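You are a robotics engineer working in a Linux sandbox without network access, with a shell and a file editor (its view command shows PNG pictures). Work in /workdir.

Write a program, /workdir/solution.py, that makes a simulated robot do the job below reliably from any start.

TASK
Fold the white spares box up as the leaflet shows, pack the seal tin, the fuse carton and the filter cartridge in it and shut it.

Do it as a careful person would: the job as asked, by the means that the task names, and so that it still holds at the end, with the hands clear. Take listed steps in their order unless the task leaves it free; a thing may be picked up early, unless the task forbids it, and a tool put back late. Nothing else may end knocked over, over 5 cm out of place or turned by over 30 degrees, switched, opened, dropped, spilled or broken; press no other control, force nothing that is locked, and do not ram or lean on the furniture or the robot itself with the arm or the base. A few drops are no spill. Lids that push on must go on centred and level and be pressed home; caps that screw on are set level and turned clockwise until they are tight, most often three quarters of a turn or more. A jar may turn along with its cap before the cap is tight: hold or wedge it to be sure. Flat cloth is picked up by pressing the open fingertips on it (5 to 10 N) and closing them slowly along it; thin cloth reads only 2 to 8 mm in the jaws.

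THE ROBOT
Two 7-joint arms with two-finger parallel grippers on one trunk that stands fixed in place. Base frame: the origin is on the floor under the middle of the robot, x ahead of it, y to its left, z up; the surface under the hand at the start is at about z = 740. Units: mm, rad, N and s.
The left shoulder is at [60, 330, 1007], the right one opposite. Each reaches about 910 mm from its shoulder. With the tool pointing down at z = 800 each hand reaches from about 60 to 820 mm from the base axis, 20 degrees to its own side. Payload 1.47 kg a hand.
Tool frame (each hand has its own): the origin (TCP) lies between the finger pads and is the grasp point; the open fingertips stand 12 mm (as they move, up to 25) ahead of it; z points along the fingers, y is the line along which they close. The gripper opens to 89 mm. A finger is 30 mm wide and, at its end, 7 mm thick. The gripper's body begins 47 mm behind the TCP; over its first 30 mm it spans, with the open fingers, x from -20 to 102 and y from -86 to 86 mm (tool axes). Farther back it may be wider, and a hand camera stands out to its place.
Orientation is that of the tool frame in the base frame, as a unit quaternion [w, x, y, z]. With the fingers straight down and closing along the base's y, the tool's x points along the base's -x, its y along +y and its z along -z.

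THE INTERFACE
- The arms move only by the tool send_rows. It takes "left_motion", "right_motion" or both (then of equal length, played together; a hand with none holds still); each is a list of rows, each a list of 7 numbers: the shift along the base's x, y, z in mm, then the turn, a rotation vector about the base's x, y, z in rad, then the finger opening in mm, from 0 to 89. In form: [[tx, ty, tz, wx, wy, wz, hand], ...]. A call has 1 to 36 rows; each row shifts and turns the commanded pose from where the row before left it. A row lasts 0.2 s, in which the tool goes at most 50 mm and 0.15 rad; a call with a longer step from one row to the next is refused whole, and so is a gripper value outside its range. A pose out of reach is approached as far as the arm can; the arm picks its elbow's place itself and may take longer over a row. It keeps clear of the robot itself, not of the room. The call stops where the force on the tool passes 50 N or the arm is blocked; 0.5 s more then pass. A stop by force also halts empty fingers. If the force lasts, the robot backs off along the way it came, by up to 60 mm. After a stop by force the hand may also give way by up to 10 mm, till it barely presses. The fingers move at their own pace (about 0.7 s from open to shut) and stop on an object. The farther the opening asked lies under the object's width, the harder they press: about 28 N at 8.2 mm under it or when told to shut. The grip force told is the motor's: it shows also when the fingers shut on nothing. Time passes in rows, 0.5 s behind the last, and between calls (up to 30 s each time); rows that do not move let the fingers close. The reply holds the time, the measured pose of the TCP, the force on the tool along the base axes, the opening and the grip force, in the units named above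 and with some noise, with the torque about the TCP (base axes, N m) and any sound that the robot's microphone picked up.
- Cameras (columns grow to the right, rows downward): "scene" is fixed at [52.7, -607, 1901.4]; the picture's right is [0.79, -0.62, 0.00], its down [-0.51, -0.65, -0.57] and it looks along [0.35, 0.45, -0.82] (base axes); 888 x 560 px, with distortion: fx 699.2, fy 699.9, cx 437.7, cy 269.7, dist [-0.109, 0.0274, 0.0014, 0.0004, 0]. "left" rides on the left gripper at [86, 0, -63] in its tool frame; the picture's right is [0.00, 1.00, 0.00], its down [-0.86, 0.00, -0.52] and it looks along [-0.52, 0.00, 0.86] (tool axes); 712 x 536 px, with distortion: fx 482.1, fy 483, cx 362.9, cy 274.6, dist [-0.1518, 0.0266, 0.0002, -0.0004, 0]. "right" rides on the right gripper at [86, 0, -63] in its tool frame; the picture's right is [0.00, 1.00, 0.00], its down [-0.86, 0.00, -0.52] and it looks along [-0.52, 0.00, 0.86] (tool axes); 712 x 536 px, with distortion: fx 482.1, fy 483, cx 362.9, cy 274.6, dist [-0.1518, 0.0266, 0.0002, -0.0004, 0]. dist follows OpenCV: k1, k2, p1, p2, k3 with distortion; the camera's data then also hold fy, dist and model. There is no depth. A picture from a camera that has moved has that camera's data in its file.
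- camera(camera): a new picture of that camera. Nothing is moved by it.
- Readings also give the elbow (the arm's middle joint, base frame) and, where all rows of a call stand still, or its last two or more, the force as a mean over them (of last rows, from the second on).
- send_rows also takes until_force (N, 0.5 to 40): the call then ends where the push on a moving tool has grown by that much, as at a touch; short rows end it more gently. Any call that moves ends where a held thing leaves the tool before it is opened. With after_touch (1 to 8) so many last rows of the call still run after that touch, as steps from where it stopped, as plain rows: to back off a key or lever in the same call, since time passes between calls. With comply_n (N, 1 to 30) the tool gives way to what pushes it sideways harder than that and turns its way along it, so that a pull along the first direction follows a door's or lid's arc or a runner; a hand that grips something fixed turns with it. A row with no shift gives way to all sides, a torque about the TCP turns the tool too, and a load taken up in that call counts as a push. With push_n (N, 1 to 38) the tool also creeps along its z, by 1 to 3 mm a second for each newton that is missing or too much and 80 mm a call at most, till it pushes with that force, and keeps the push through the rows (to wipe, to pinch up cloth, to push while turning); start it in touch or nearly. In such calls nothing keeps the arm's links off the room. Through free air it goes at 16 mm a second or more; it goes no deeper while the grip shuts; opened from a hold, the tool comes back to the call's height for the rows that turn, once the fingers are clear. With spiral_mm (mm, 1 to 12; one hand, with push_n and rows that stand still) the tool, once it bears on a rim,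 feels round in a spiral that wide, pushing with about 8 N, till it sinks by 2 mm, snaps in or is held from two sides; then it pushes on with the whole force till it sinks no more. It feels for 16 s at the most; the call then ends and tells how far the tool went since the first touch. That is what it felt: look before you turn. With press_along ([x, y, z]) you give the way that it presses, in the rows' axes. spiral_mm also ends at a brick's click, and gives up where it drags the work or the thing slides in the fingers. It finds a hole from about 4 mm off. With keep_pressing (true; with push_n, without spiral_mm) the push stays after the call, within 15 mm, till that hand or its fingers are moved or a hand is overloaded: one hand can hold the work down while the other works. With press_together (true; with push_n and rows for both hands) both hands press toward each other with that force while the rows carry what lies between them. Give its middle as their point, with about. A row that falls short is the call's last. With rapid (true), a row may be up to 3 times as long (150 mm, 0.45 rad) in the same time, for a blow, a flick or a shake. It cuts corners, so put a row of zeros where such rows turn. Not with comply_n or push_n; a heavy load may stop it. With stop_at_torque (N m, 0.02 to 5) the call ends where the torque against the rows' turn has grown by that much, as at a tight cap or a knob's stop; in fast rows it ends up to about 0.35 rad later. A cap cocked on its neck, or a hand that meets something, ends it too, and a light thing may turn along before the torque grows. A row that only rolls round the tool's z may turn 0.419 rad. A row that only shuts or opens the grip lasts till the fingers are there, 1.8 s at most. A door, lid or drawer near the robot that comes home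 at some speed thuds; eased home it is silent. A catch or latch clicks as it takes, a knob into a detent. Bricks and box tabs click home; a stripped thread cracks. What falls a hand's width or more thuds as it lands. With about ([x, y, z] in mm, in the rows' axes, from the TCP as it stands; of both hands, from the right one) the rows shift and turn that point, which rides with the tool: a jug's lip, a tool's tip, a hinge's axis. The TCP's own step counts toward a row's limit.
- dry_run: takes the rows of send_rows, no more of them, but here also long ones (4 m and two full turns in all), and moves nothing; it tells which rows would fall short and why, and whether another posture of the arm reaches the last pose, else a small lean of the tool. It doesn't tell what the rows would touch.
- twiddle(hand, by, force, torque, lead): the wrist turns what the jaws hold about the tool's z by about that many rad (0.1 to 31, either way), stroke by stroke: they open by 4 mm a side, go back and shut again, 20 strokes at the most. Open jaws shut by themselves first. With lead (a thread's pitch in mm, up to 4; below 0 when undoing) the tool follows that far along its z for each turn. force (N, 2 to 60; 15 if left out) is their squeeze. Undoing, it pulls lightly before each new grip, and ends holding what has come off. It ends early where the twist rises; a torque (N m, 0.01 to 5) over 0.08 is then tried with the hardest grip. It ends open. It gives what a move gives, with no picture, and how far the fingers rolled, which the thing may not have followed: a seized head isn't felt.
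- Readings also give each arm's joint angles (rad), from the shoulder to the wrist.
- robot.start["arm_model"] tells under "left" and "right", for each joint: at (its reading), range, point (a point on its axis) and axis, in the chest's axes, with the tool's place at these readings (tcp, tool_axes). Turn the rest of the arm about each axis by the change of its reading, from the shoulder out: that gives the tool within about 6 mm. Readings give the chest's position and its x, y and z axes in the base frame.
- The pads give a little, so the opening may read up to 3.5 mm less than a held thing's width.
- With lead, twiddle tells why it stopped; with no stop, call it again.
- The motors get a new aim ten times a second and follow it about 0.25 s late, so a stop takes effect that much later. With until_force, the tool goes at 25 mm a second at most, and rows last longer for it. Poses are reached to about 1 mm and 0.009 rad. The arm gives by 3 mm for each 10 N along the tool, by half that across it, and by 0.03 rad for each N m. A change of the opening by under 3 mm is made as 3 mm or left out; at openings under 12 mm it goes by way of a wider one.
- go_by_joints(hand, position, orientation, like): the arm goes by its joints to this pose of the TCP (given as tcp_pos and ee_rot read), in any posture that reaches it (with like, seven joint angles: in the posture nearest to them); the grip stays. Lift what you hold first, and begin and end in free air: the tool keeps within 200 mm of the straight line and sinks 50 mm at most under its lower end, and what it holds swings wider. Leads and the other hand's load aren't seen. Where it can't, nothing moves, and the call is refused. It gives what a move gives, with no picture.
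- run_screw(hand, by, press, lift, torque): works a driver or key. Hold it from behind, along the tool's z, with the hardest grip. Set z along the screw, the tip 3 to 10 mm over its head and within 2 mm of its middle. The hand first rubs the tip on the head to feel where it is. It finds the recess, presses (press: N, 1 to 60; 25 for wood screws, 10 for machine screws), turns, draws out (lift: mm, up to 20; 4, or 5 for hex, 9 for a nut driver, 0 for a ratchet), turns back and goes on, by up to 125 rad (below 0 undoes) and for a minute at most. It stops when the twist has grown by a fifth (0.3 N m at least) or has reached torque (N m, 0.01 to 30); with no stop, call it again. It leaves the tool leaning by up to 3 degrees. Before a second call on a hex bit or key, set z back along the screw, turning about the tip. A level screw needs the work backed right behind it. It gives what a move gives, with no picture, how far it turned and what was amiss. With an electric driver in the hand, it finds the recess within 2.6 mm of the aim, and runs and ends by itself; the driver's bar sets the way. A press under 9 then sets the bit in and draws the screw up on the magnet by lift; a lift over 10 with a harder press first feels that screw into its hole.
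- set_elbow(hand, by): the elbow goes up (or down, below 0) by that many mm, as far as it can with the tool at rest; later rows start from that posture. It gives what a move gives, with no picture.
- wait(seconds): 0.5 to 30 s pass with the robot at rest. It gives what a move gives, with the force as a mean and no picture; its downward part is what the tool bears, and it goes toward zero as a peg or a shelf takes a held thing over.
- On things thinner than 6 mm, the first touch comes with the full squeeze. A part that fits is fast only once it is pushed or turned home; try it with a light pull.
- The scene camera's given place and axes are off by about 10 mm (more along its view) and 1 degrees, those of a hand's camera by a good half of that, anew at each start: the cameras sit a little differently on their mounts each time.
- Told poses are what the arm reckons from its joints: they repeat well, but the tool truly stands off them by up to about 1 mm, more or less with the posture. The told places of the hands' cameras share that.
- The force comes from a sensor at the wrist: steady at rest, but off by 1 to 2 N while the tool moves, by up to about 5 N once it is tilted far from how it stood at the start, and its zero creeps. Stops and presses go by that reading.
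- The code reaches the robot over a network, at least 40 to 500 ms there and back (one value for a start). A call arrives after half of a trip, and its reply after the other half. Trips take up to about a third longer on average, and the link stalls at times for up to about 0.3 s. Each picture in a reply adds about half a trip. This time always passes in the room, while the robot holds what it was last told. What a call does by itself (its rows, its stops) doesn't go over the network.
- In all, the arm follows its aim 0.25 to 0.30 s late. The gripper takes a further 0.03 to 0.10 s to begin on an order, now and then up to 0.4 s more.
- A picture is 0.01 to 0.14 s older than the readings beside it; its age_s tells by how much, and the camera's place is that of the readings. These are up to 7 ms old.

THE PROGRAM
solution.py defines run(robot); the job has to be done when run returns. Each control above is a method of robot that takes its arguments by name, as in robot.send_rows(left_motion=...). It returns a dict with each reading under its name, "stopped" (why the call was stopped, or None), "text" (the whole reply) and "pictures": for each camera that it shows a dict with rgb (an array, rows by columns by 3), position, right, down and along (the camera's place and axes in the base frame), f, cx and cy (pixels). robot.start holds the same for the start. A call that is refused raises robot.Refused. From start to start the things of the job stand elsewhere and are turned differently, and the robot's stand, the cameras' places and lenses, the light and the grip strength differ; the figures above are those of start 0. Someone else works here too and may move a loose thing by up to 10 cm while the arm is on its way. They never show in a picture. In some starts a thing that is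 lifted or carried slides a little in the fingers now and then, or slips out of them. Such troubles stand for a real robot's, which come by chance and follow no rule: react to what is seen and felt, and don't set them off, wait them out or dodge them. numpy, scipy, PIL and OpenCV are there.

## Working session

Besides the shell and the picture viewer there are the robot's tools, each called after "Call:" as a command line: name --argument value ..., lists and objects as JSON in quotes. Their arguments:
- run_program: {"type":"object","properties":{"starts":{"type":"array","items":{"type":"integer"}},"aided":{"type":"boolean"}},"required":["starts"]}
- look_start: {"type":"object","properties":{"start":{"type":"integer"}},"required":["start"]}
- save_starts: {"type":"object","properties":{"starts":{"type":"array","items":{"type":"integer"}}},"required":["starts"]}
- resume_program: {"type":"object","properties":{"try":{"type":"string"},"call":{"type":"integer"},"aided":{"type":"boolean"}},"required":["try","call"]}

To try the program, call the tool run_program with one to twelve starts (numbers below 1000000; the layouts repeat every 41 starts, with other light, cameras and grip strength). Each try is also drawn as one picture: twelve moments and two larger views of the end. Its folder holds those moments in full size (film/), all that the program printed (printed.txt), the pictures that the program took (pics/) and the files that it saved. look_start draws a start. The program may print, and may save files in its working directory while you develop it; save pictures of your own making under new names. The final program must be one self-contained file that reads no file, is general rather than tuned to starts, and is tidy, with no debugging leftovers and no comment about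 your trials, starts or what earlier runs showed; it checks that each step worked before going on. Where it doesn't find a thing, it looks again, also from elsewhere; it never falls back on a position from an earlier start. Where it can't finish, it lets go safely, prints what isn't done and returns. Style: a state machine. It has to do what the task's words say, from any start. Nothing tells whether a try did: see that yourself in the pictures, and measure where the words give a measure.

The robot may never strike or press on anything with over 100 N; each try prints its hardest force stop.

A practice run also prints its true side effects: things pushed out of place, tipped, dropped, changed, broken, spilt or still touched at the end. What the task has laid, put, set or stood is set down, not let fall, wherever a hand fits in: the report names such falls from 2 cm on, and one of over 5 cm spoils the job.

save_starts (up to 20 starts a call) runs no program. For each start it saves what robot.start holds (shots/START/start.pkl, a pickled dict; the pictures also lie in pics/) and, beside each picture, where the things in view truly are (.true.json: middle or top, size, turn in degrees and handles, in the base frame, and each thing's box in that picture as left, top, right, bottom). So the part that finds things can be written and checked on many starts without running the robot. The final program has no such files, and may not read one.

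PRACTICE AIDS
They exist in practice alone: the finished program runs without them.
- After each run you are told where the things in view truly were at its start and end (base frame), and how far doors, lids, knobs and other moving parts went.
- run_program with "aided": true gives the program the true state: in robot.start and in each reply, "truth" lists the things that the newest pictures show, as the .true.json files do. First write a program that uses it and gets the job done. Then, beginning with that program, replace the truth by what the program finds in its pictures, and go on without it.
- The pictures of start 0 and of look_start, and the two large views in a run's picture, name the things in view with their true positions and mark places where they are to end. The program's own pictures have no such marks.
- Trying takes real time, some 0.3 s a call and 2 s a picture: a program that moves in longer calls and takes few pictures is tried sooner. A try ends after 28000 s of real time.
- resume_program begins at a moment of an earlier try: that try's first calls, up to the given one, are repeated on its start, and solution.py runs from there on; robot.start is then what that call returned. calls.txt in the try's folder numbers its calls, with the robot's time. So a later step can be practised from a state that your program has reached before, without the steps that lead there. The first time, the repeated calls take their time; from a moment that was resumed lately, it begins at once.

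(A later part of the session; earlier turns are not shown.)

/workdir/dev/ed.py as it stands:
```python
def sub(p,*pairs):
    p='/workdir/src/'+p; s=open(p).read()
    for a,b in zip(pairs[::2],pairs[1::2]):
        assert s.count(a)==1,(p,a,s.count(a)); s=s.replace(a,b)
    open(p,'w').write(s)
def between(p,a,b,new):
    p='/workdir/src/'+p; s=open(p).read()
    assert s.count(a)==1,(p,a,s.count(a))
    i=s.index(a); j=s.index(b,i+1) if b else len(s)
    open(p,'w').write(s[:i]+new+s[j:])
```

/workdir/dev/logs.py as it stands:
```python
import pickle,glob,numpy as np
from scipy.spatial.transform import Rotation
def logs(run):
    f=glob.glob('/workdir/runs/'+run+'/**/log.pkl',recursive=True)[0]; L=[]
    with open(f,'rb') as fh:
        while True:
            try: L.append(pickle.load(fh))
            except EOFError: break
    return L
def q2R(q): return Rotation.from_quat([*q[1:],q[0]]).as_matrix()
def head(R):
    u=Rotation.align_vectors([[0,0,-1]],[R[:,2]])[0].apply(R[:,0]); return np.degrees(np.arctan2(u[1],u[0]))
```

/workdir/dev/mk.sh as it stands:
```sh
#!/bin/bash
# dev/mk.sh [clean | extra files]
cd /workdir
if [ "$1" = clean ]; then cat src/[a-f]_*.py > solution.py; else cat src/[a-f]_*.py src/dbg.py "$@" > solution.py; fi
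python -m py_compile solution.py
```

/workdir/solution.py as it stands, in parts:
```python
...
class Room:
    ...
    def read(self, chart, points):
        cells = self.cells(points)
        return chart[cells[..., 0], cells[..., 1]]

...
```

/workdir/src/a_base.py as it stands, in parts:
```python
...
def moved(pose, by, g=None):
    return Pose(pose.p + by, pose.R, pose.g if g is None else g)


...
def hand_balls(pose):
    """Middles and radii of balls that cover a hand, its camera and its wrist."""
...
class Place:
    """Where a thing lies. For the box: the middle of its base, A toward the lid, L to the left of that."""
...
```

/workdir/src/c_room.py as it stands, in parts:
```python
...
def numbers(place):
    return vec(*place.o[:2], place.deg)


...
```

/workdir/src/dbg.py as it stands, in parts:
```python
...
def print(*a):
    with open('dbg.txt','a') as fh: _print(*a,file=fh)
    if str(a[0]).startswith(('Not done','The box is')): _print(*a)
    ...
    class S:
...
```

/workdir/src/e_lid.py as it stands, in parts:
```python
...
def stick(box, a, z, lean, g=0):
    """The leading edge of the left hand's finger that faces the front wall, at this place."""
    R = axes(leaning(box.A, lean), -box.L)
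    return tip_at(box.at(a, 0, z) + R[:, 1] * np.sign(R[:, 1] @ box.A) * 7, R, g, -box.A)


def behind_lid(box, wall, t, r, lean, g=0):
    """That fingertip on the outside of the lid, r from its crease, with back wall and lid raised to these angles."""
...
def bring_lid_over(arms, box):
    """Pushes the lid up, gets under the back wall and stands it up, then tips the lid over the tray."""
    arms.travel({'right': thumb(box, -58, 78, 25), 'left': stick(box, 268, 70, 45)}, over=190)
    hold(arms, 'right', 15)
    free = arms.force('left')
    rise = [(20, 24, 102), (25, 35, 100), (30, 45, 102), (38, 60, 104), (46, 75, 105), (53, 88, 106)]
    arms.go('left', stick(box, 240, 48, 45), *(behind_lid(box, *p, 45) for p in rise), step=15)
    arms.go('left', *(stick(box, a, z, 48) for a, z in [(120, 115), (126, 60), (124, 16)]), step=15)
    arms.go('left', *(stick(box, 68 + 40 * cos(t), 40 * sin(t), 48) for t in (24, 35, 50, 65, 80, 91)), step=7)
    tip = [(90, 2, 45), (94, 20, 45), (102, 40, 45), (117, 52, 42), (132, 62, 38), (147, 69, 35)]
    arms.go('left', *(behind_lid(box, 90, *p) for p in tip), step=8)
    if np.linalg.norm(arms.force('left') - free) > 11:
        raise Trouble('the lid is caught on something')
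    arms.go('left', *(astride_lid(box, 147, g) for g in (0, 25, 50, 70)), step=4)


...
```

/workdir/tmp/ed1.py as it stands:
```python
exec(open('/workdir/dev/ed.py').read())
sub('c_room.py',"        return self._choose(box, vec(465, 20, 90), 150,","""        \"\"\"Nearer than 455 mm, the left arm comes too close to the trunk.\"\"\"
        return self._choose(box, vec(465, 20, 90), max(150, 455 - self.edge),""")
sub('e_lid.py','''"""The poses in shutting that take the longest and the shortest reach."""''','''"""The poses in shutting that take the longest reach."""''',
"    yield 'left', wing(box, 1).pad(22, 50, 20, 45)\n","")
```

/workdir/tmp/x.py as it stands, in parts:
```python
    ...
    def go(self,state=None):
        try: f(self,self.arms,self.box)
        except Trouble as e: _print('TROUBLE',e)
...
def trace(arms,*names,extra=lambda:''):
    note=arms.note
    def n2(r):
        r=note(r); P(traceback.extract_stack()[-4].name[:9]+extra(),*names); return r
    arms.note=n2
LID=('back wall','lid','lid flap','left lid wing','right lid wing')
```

```bash
cd /workdir; cat tmp/x.py; cat dev/res.py; python - <<'E'
import sys; sys.path.insert(0,'/workdir/dev')
from logs import *
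for run,a in (('086_start21',296),('086_start24',292)):
    for n,name,kw,r in logs(run):
        if n==a:
            print(r['stopped']); print(r['box'], r['right_wrist_force'], r['left_wrist_force'], r['right_tcp_pos'])
            print([(t['name'],t.get('now')) for t in r['truth'] if 'white' in t['name']])
E
```

```text
def P(tag,*names):
    names=names or ('front wall','wall top','inner wall')
    a=JOB.arms; b=JOB.box
    s=' '.join('%s=%.1f'%(''.join(w[0] for w in n.split()).upper(),TRUTH['white spares box '+n]['now']) for n in names if 'white spares box '+n in TRUTH)
    t=TRUTH['white spares box']
    for h in HANDS: s+=' |%s %s f=%s w%.1f'%(h[0],','.join('%.1f'%v for v in b.local(tip_of(a.pose(h)))),','.join('%.0f'%v for v in a.force(h)@b.R),a.width(h))
    print('#%d'%_calls[0],tag,s,'box %.1f,%.1f,%.1f'%(*b.local(vec(*t['centre']))[:2],wrap(t['yaw']+90-b.deg)),'tilt',t['tilt'],a.read.get('heard','')); a.read.pop('heard',0)
def foot():
    F,W,I=(TRUTH['white spares box '+p]['now'] for p in('front wall','wall top','inner wall'))
    return 'foot %.2f %.2f'%(-66.5-51.5*cos(F)+7*sin(F+W-90)+52*sin(270-F-W-I),1.5+51.5*sin(F)+7*cos(F+W-90)-52*cos(270-F-W-I))
def only(f):
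    def go(self,state=None):
        try: f(self,self.arms,self.box)
        except Trouble as e: _print('TROUBLE',e)
    Job.run=go
def trace(arms,*names,extra=lambda:''):
    note=arms.note
    def n2(r):
        r=note(r); P(traceback.extract_stack()[-4].name[:9]+extra(),*names); return r
    arms.note=n2
LID=('back wall','lid','lid flap','left lid wing','right lid wing')
# dev/res.py RUN CALL STATE [python lines run on job] : builds a solution.py that resumes RUN after CALL in STATE
import sys,base64,zlib,os,subprocess
exec(open('/workdir/dev/rv.py').read())
run,n,st=sys.argv[1],int(sys.argv[2]),sys.argv[3]
S=state(run,n); f='/workdir/runs/%s/room.pkl'%run
if os.path.exists(f): R=pickle.load(open(f,'rb'))
else:
    s0=state(run,13); r=Room(views(run,*[c[0] for c in cams(run) if c[0]<=13]),Place(*s0['box'])); R=(np.packbits(r.open),r.edge,s0['spares'])
def plain(x):
    if isinstance(x,dict): return {k:plain(v) for k,v in x.items()}
    if isinstance(x,(list,tuple)): return [plain(v) for v in x]
    if isinstance(x,np.ndarray): return x.tolist()
    if isinstance(x,np.generic): return x.item()
    return x
blob=base64.b64encode(zlib.compress(bytes(R[0]))).decode()
open('/workdir/tmp/resume.py','w').write('''
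import base64,zlib
def run(robot):
    global JOB
    job=JOB=Job(spy(robot)); S=%r; R=%r
    for h,(fix,gain) in S['lens'].items(): job.lenses[h].fix,job.lenses[h].gain=vec(*fix),vec(*gain)
    job.box=Place(*S['box']); job.spares={n:Place(*p) for n,p in S['spares'].items()}; job.undone=S['undone']
    job.folded=S.get('folded',{}); job.arms.floor=S.get('floor',{'left':1.5,'right':1.5}); job.visits['turn_tray']=int(abs(job.box.deg-90)<20 and 'packing the spares' not in job.undone)
    job.arms.heard=S.get('heard','click' if 'folding the box' not in job.undone else '')
    r=job.room=Room.__new__(Room); r.level=grid(vec(560,0,TABLE),720,4); r.edge=R[0]
    r.open=np.unpackbits(np.frombuffer(zlib.decompress(base64.b64decode(%r)),np.uint8))[:361*361].reshape(361,361)>0
    r.measure({n:Place(*p) for n,p in R[1].items()})
    with open('room.pkl','wb') as fh: pickle.dump((np.packbits(r.open),r.edge,R[1]),fh)
    %s
    job.run(%r)
'''%(plain(S),plain(R[1:]),blob,'; '.join(sys.argv[4:]) or 'pass',st))
subprocess.run(['/workdir/dev/mk.sh','tmp/resume.py',*os.environ.get('X','').split()])
stopped in row 7 (right hand): the force on the tool passed its limit at 50 N (the readings are from after the stop); the commanded pose is now the measured one
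[458.15114942 -17.01340681  89.82037411] [-0.3, -1.7, 6.4] [-1.1, 2.4, 0.5] [463.2, -100.5, 814.9]
[('white spares box', None), ('white spares box inside', None), ('white spares box lid flap', 50.2), ('white spares box wall top', 76.4), ('white spares box front wall', 89.6), ('white spares box inner wall', 102.5), ('white spares box right front ear', 89.6), ('white spares box left front ear', 89.6), ('white spares box lid', 20.6), ('white spares box right lid wing', 97.9), ('white spares box left lid wing', 96.4), ('white spares box right side', 88.7), ('white spares box left side', 88.7)]
stopped in row 7 (right hand): the force on the tool passed its limit at 50 N (the readings are from after the stop); the commanded pose is now the measured one
[467.245973    23.95041282  90.39619288] [1.1, -1.2, 5.6] [-0.4, -0.4, 0.4] [471.7, -62.6, 814.4]
[('white spares box', None), ('white spares box inside', None), ('white spares box lid flap', 49.7), ('white spares box wall top', 85.9), ('white spares box front wall', 89.9), ('white spares box inner wall', 93.3), ('white spares box right front ear', 89.6), ('white spares box left front ear', 89.6), ('white spares box lid', 0.2), ('white spares box right lid wing', 99.1), ('white spares box left lid wing', 97.5), ('white spares box right side', 89.1), ('white spares box left side', 89.1)]
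```

```bash
cd /workdir; cat > tmp/e.py <<'E'
@only
def e(self,arms,box):
    trace(arms,*LID)
    a=arms.aim['left']; 
    pts=[stick(box,240,48,45), behind_lid(box,20,24,102,45), behind_lid(box,25,35,100,45)]
    arms.aim['left']=a._replace(g=0)
    arms.go('left',pts[0],step=15)
    for p,q in zip(pts,pts[1:]):
        for t in np.linspace(0,1,9)[1:]:
            arms.go('left',moved(p,(q.p-p.p)*t))
E
X="tmp/x.py tmp/e.py" python dev/res.py 086_start24 287 close_lid
```

```text
(no output)
```

Call:
resume_program --try "086_start24" --call 291 --aided true

```text
start 24: the program ran to its end; ended at 620 s after 17 calls; force stops 0; side effects: spares box front is still touched; spares box roll is still touched; spares box lid is still touched; picture: runs/087_start24/film.png
truly, at the start (base frame, mm): white spares box middle [420.0, 84.0, 741.0], turned -108.0 degrees; seal tin middle [621.0, -193.0, 750.0], turned 154.0 degrees; white spares box inside top [422.0, 84.0, 743.0], turned -108.0 degrees; fuse carton middle [512.0, -194.0, 750.0], turned -94.0 degrees; filter cartridge middle [378.0, -111.0, 750.0], turned 116.0 degrees; white spares box back wall middle [508.0, 56.0, 741.0], turned to -0.0 degrees (shut 90.0, open 0.0); white spares box left side middle [454.0, 186.0, 741.0], turned to -0.0 degrees (shut 90.0, open 0.0); white spares box left back ear middle [541.0, 158.0, 741.0], turned to 0.0 degrees (shut 90.0, open 0.0); white spares box front wall middle [333.0, 113.0, 741.0], turned to -0.0 degrees (shut 90.0, open 0.0); white spares box right side middle [387.0, -18.0, 741.0], turned to -0.0 degrees (shut 90.0, open 0.0); white spares box right back ear middle [475.0, -46.0, 741.0], turned to 0.0 degrees (shut 90.0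, open 0.0); white spares box left front ear middle [366.0, 215.0, 741.0], turned to -0.0 degrees (shut 90.0, open 0.0); white spares box wall top middle [305.0, 122.0, 741.0], turned to -0.0 degrees (shut 90.0, open 0.0); white spares box lid middle [591.0, 29.0, 741.0], turned to -0.0 degrees (shut 90.0, open 0.0); white spares box left lid wing middle [623.0, 119.0, 741.0], turned to 0.0 degrees (shut 90.0, open 0.0); white spares box right front ear middle [299.0, 11.0, 741.0], turned to -0.0 degrees (shut 90.0, open 0.0)
truly, at the end (base frame, mm): white spares box middle [469.0, 19.0, 741.0], turned 0.0 degrees; seal tin middle [436.0, 8.0, 753.0], turned -37.0 degrees; white spares box inside top [469.0, 21.0, 743.0], turned 0.0 degrees; fuse carton middle [470.0, 53.0, 753.0], turned 0.0 degrees; filter cartridge middle [506.0, 4.0, 753.0], turned -155.0 degrees; white spares box wall top middle [469.0, -44.0, 793.0], turned to 86.1 degrees (shut 90.0, open 0.0); white spares box lid flap middle [470.0, 235.0, 853.0], turned to 49.7 degrees (shut 90.0, open 0.0); white spares box front wall middle [469.0, -47.0, 767.0], turned to 90.5 degrees (shut 90.0, open 0.0); white spares box left front ear middle [416.0, -44.0, 767.0], turned to 90.3 degrees (shut 90.0, open 0.0); white spares box lid middle [470.0, 183.0, 797.0], turned to 12.4 degrees (shut 90.0, open 0.0); white spares box left lid wing middle [395.0, 175.0, 814.0], turned to 97.5 degrees (shut 90.0, open 0.0); white spares box right lid wing middle [544.0, 174.0, 814.0], turned to 99.1 degrees (shut 90.0, open 0.0); white spares box right side middle [551.0, 19.0, 767.0], turned to 89.1 degrees (shut 90.0, open 0.0); white spares box left side middle [387.0, 19.0, 767.0], turned to 89.1 degrees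 (shut 90.0, open 0.0); worn seal middle [472.0, 388.0, 745.0], turned 90.0 degrees; white spares box right back ear middle [523.0, 85.0, 767.0], turned to 83.3 degrees (shut 90.0, open 0.0)
truly, parts that move: white spares box back wall turns from 90 (shut) to 0 (open) degrees: -0 at the start, -0.6 to 27.9 on the way, 20.3 at the end; white spares box left side turns from 90 (shut) to 0 (open) degrees: -0 at the start, -0 to 146 on the way, 89.1 at the end; white spares box left back ear turns from 90 (shut) to 0 (open) degrees: 0 at the start, -24.3 to 155.1 on the way, 81.1 at the end; white spares box front wall turns from 90 (shut) to 0 (open) degrees: -0 at the start, -0.1 to 90.5 on the way, 90.5 at the end; white spares box right side turns from 90 (shut) to 0 (open) degrees: -0 at the start, -0 to 145.9 on the way, 89.1 at the end; white spares box right back ear turns from 90 (shut) to 0 (open) degrees: 0 at the start, -24.3 to 153.6 on the way, 83.3 at the end; white spares box left front ear turns from 90 (shut) to 0 (open) degrees: -0 at the start, -24.3 to 154.3 on the way, 90.3 at the end; white spares box wall top turns from 90 (shut) to 0 (open) degrees: -0 at the start, -0 to 97.5 on the way, 86.1 at the end
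```

```bash
cd /workdir; cat runs/087_start24/dbg.txt | cut -c1-220
```

```text
#1 go L=-0.6 LF=49.7 LLW=97.5 RLW=99.1 |l 244.0,0.3,42.4 f=-1,0,0 w0.0 |r -71.1,-2.1,50.8 f=-0,-1,14 w40.7 box 2.1,0.2,-0.4 tilt 0 
#2 go L=-0.6 LF=49.7 LLW=97.5 RLW=99.1 |l 241.0,-0.2,43.6 f=-1,1,0 w0.0 |r -71.1,-2.1,50.8 f=-1,-0,14 w40.7 box 2.1,0.2,-0.4 tilt 0 
#3 go L=-0.6 LF=49.7 LLW=97.5 RLW=99.1 |l 237.8,0.6,44.6 f=-0,0,0 w0.0 |r -71.1,-2.1,50.8 f=-1,-1,14 w40.7 box 2.1,0.2,-0.4 tilt 0 
#4 go L=-0.6 LF=49.7 LLW=97.5 RLW=99.1 |l 235.8,0.2,45.3 f=3,2,1 w0.0 |r -71.1,-2.1,50.8 f=-1,-1,14 w40.7 box 2.1,0.2,-0.4 tilt 0 
#5 go L=-0.6 LF=49.7 LLW=97.5 RLW=99.1 |l 234.9,-0.6,46.8 f=6,2,3 w0.0 |r -71.2,-2.2,50.8 f=-1,-0,14 w40.7 box 2.1,0.2,-0.4 tilt 0 
#6 go L=-0.6 LF=49.7 LLW=97.5 RLW=99.1 |l 232.8,-1.5,48.9 f=8,0,4 w0.0 |r -71.4,-2.5,50.8 f=-2,-0,15 w40.7 box 0.0,-0.8,-0.4 tilt 0 
#7 go L=-0.6 LF=49.7 LLW=97.5 RLW=99.1 |l 231.3,-1.6,49.4 f=11,1,5 w0.0 |r -72.4,-2.6,51.2 f=-3,-0,15 w40.7 box -1.0,-0.7,-0.4 tilt 0 
#8 go L=-0.5 LF=49.7 LLW=97.5 RLW=99.1 |l 229.9,-2.2,50.2 f=13,1,6 w0.0 |r -73.6,-3.0,50.9 f=-5,-0,15 w41.0 box -2.0,-0.7,-0.4 tilt 0 
#9 go L=-0.0 LF=49.7 LLW=97.5 RLW=99.1 |l 227.8,-2.9,52.0 f=15,0,6 w0.0 |r -74.7,-3.0,50.9 f=-6,-0,15 w41.0 box -3.0,-1.7,-0.4 tilt 0 
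#10 go L=1.2 LF=49.7 LLW=97.5 RLW=99.1 |l 226.0,-2.8,55.3 f=16,0,7 w0.0 |r -75.1,-3.0,50.9 f=-7,-0,15 w41.0 box -4.0,-1.7,-0.4 tilt 0 
#11 go L=2.3 LF=49.7 LLW=97.5 RLW=99.1 |l 224.7,-3.1,57.7 f=17,0,8 w0.0 |r -75.3,-3.1,50.8 f=-7,-0,15 w41.0 box -4.0,-1.7,-0.4 tilt 0 
#12 go L=4.1 LF=49.7 LLW=97.5 RLW=99.1 |l 222.4,-3.1,61.7 f=16,0,8 w0.0 |r -75.6,-3.1,50.8 f=-8,-0,16 w41.0 box -4.0,-1.7,-0.4 tilt 0 
#13 go L=5.7 LF=49.7 LLW=97.5 RLW=99.1 |l 220.6,-3.1,64.5 f=16,1,8 w0.0 |r -75.7,-3.2,50.8 f=-8,-0,15 w41.0 box -4.0,-1.7,-0.4 tilt 0 
#14 go L=7.3 LF=49.7 LLW=97.5 RLW=99.1 |l 218.6,-3.4,67.5 f=16,1,9 w0.0 |r -76.1,-3.2,50.9 f=-8,-0,16 w41.0 box -5.0,-1.7,-0.4 tilt 0 
#15 go L=8.7 LF=49.7 LLW=97.5 RLW=99.1 |l 216.9,-3.6,70.1 f=16,1,10 w0.0 |r -76.4,-3.1,50.9 f=-9,0,16 w41.0 box -5.0,-1.7,-0.4 tilt 0 
#16 go L=10.8 LF=49.7 LLW=97.5 RLW=99.1 |l 214.6,-3.8,73.5 f=16,1,10 w0.0 |r -76.6,-3.3,50.9 f=-9,-0,15 w41.0 box -5.0,-1.7,-0.4 tilt 0 
#17 go L=12.4 LF=49.7 LLW=97.5 RLW=99.1 |l 212.8,-3.7,76.1 f=14,-1,10 w0.0 |r -76.7,-3.3,50.9 f=-9,0,16 w41.0 box -5.0,-1.7,-0.4 tilt 0 
```

```bash
cd /workdir; cat src/c_room.py; python - <<'E'
import sys; sys.path.insert(0,'/workdir/dev'); sys.path.insert(0,'/workdir')
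from logs import *
import glob, solution as S
# clearance of the left hand to the piston stack, at the lid's entry
for d in sorted(glob.glob('runs/086_*')+glob.glob('runs/076_*')+glob.glob('runs/073_*')):
    run=d.split('/')[-1]; T={}; box=None
    for n,name,kw,r in logs(run):
        for t in r.get('truth',[]): T[t['name']]=t
        if 'bring_lid_over' in r['stack'] and box is None: box=S.Place(*r['box'])
    if box is None: continue
    out=[]
    for pose in (S.stick(box,240,48,45),S.stick(box,250,36,45),S.stick(box,222,32,45)):
        p,rad=S.hand_balls(pose); best=(1e9,'')
        for nm,t in T.items():
            if nm.startswith('white') or nm in S.SPARES: continue
            c=np.array(t['centre']); s=np.array(t['size'])/2
            if t.get('yaw') is not None and abs(abs(t['yaw'])-90)<20: s=s[[1,0,2]]
            dist=(np.linalg.norm(np.maximum(abs(p-c)-s,0),axis=1)-rad).min()
            best=min(best,(round(dist),nm))
        out.append(best)
    print(run,np.round(S.numbers(box)),out)
E
```

```text
# ---------------------------------------------------------------- room on the table

# What the box and the fingers take up at the table's level, and what the hands take up above it.
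BLANK = outline(FLAT, 14)[0]
TRAY = np.vstack([outline(['lid'], 14)[0], outline(['rim'], 14)[0]])
LID_ROOM = [patch(120, 225, -120, 120), patch(225, 280, -72, 72)]
FOLD_LOW = np.vstack([patch(-195, -120, -80, 80), patch(-135, 135, -142, 142), patch(-25, 25, -160, 160), *LID_ROOM])
FOLD_HIGH = patch(-200, 220, -240, 240, pitch=25)
SHUT_LOW = np.vstack([patch(-90, 120, -90, 90), patch(165, 215, -148, 148), patch(280, 305, -25, 25), *LID_ROOM])
SHUT_HIGH = np.vstack([patch(-250, 300, -190, 190, pitch=25), patch(300, 400, -110, 110, pitch=25)])
PIVOT = vec(52, 0, 0)                   # the middle of the blank


def spread(points, places):
    """Where the points of a thing lie for each (x, y, deg) of an array of places."""
    x, y, deg = np.moveaxis(np.asarray(places, float)[..., None], -2, 0)
    a, l = points[:, 0], points[:, 1]
    return np.stack([x + a * cos(deg) - l * sin(deg), y + a * sin(deg) + l * cos(deg)], axis=-1)


def numbers(place):
    return vec(*place.o[:2], place.deg)


def gap(points, others):
    """The least distance, seen from above, between two sets of points."""
    return cKDTree(others[:, :2]).query(points[..., :2])[0].min(axis=-1)


def in_way(points, spares, margin=8):
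    """For each spare, whether it lies among the points."""
    return np.array([np.linalg.norm(points - place.o[:2], axis=-1).min(axis=-1)
                     < np.linalg.norm(SPARES[name].body, axis=1).max() + margin for name, place in spares.items()])


class Room:
    """A map of the table top, which tells how far it is to the things that have to be left alone."""

    PITCH = 4

    def __init__(self, views, box):
        self.level = grid(vec(560, 0, TABLE), 720, self.PITCH)
        self.open = np.any([wooden(view.colours(self.level)) for view in views], axis=0)
        self.edge = self.level[np.argmax(self.open.sum(axis=1) * self.PITCH > 250), 0, 0]
        half = [vec(a, l, 0) for part in FLAT for a, l in HALF_OUTLINE[part][1]]
        corners = self.cells(box.world(np.vstack([half, half[::-1] * vec(1, -1, 1)])))
        blank = cv2.fillPoly(np.zeros(self.open.shape, np.uint8), [corners[:, ::-1].astype(np.int32)], 1)
        self.open |= cv2.dilate(blank, np.ones((3, 3), np.uint8)) > 0
        self.to_any = self.to_tall = None

    def cells(self, points):
        return np.rint((points[..., :2] - self.level[0, 0, :2]) / self.PITCH).astype(int).clip(0, len(self.level) - 1)

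    def read(self, chart, points):
        cells = self.cells(points)
        return chart[cells[..., 0], cells[..., 1]]

    def on_table(self, place):
        return np.mean(self.read(self.open, place.world(circle(45)))) > 0.4

    def measure(self, spares):
        """Sorts what else stands on the table: small things are taken to be low, all others to be tall."""
        ahead = self.level[..., 0]
        free = self.open | ((ahead > 185) & (ahead < self.edge + 12))
        for place in spares.values():
            free |= np.linalg.norm(self.level - place.o, axis=-1) < 42
        _, labels, stats, _ = cv2.connectedComponentsWithStats((~free).astype(np.uint8))
        area = stats[labels, cv2.CC_STAT_AREA] * self.PITCH ** 2 * ~free
        self.to_any, self.to_tall = (
            self.PITCH * (distance_transform_edt(area <= least) - distance_transform_edt(area > least))
            for least in (500, 3500))

    def crowding(self, low, high=None, margin=14):
        """A cost that grows as low points come near anything, and high points near tall things."""
        cost = beyond(margin, self.read(self.to_any, low).min(axis=-1)) ** 2
        return cost if high is None else cost + beyond(0, self.read(self.to_tall, high).min(axis=-1)) ** 2 / 25

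    def _choose(self, box, ideal, inset, low, high, poses, spares, slack, shunned=(0, 0)):
        """The best place near `ideal` for a piece of work; the present one, if it is not much worse."""
        places = np.array([numbers(box), *((x, y, ideal[2]) for x in self.edge + np.arange(90, 260, 10)
                                           for y in range(-200, 300, 10))])
        taken, depth = spread(low, places), places[:, 0] - self.edge
        cost = self.crowding(taken, spread(high, places)) + 6 * in_way(taken, spares).sum(axis=0)
        cost += np.sum((wrap(places - ideal)[:, 2:] / 3) ** 2, axis=1)
        cost += np.sum(((places - ideal)[:, :2] / (25, 60)) ** 2, axis=1)
        cost += beyond(inset, depth) ** 2 / 4 + 30 * ((depth > shunned[0]) & (depth < shunned[1]))
        for hand, pose in poses(Place(0, 0, ideal[2])):
            reach = stretch(hand, moved(pose, places * (1, 1, 0)))
            cost += beyond(reach, 600) ** 2 / 40 + beyond(190, reach) ** 2 / 4
        return box if cost[0] < cost.min() + slack else Place(*places[np.argmin(cost)])

    def place_to_fold(self, box, spares, slack):
        """The blank's front edge is kept from lying just at the table's edge, where a finger would hook on that."""
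        ideal = vec(max(self.edge + 200, 440), np.clip(box.o[1], 40, 120), 0)
        return self._choose(box, ideal, 145, FOLD_LOW, FOLD_HIGH, fold_poses, spares, slack, (156, 186))

    def place_to_shut(self, box, slack=0):
        """Nearer than 455 mm, the left arm comes too close to the trunk."""
        inset = max(150, 455 - self.edge)
        return self._choose(box, vec(465, 20, 90), inset, SHUT_LOW, SHUT_HIGH, shut_poses, {}, slack)

    def way(self, start, goal, shape, spares):
        """Places that lead a shape to the goal: straight there, or by way of a spot where it turns."""
        first, last = (vec(*place.world(PIVOT)[:2], place.deg) for place in (start, goal))
        last[2] = first[2] + wrap(last[2] - first[2])
        ends = [last] if abs(last[2] - first[2]) < 120 else [last, last - Z * 360 * np.sign(last[2] - first[2])]
        spots = patch(self.edge + 100, self.edge + 280, last[1] - 180, last[1] + 120, pitch=20)[:, :2]
        corners = np.array([np.linspace(first, last, 4)] + [[first, (*spot, first[2]), (*spot, end[2]), end]
                                                            for end in ends for spot in spots])
        legs = [np.linspace(corners[:, i], corners[:, i + 1], count + 1, axis=1)[:, 1:]
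                for i, count in enumerate((10, 30, 10))]
        ways = np.concatenate([corners[:, :1], *legs], axis=1)
        length = np.linalg.norm(np.diff(ways, axis=1) * (1, 1, 2), axis=-1).sum(axis=1)
        ways[..., :2] = spread(-PIVOT[None], ways)[..., 0, :]
        taken = spread(shape, ways)
        cost = (self.crowding(taken) + beyond(self.edge + 85, ways[..., 0]) ** 2).mean(axis=1) * 5 + length / 25
        cost += 6 * in_way(taken.reshape(len(ways), -1, 2), spares).sum(axis=0)
        return [Place(*place) for place in ways[np.argmin(cost)]]

    def spot_aside(self, hand, name, spares, needed):
        """The nearest place for a spare where it is out of the way and easy to take again."""
        spots = patch(self.edge + 50, self.edge + 380, -600, 600, pitch=10)[:, None, :2]
        others = np.array([place.o for other, place in spares.items() if other != name])
        cost = self.crowding(spots, margin=90) + beyond(60, gap(spots, needed)) ** 2 + beyond(95, gap(spots, others)) ** 2
        cost += beyond(np.linalg.norm(spots[:, 0] - SHOULDER[hand][:2], axis=1), 620) ** 2
        cost += np.linalg.norm(spots[:, 0] - spares[name].o[:2], axis=1) / 10
        return vec(*spots[np.argmin(cost), 0], TABLE)
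073_start0 [459.  22.  90.] [(51, 'worn seal'), (38, 'knurled piston nut'), (45, 'worn seal')]
073_start12 [417.  -7.  90.] [(35, 'knurled piston nut'), (19, 'knurled piston nut'), (30, 'worn seal')]
073_start20 [456.  22.  90.] [(71, 'follower plate'), (58, 'follower plate'), (71, 'worn seal')]
073_start3 [509.  24.  90.] [(97, 'worn seal'), (84, 'worn seal'), (97, 'worn seal')]
073_start9 [510. -56.  90.] [(40, 'worn seal'), (28, 'worn seal'), (26, 'worn seal')]
076_start10 [465.  22.  91.] [(71, 'follower plate'), (58, 'follower plate'), (71, 'knurled piston nut')]
076_start11 [510. -56.  91.] [(40, 'worn seal'), (28, 'worn seal'), (26, 'worn seal')]
076_start12 [449.  -8.  90.] [(35, 'knurled piston nut'), (20, 'knurled piston nut'), (27, 'worn seal')]
076_start6 [467.  -8.  90.] [(56, 'knurled piston nut'), (45, 'follower plate'), (59, 'follower plate')]
076_start7 [465.  22.  90.] [(69, 'follower plate'), (55, 'follower plate'), (69, 'knurled piston nut')]
076_start8 [456.  22.  90.] [(51, 'worn seal'), (38, 'knurled piston nut'), (46, 'worn seal')]
086_start17 [466.  23.  91.] [(48, 'worn seal'), (36, 'worn seal'), (42, 'worn seal')]
086_start18 [467.  23.  91.] [(48, 'worn seal'), (36, 'worn seal'), (42, 'worn seal')]
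086_start19 [503.  23.  90.] [(75, 'follower plate'), (63, 'follower plate'), (70, 'worn seal')]
086_start21 [458. -17.  90.] [(43, 'knurled piston nut'), (29, 'knurled piston nut'), (38, 'worn seal')]
086_start23 [456.  33.  91.] [(94, 'worn seal'), (79, 'worn seal'), (92, 'worn seal')]
086_start24 [467.  24.  90.] [(68, 'follower plate'), (55, 'follower plate'), (68, 'knurled piston nut')]
086_start25 [503.  23.  90.] [(100, 'worn seal'), (85, 'worn seal'), (99, 'worn seal')]
086_start4 [466.  -8.  90.] [(55, 'knurled piston nut'), (43, 'knurled piston nut'), (58, 'follower plate')]
```

```bash
cd /workdir; python - <<'E'
exec(open('/workdir/dev/ed.py').read())
sub('e_lid.py', "    arms.go('left', stick(box, 240, 48, 45), *(behind_lid(box, *p, 45) for p in rise), step=15)\n",
"    arms.go('left', stick(box, 244, 36, 45), stick(box, 222, 32, 45), *(behind_lid(box, *p, 45) for p in rise), step=15)\n")
E
dev/mk.sh; grep -c "" solution.py
```

```text
1674
```

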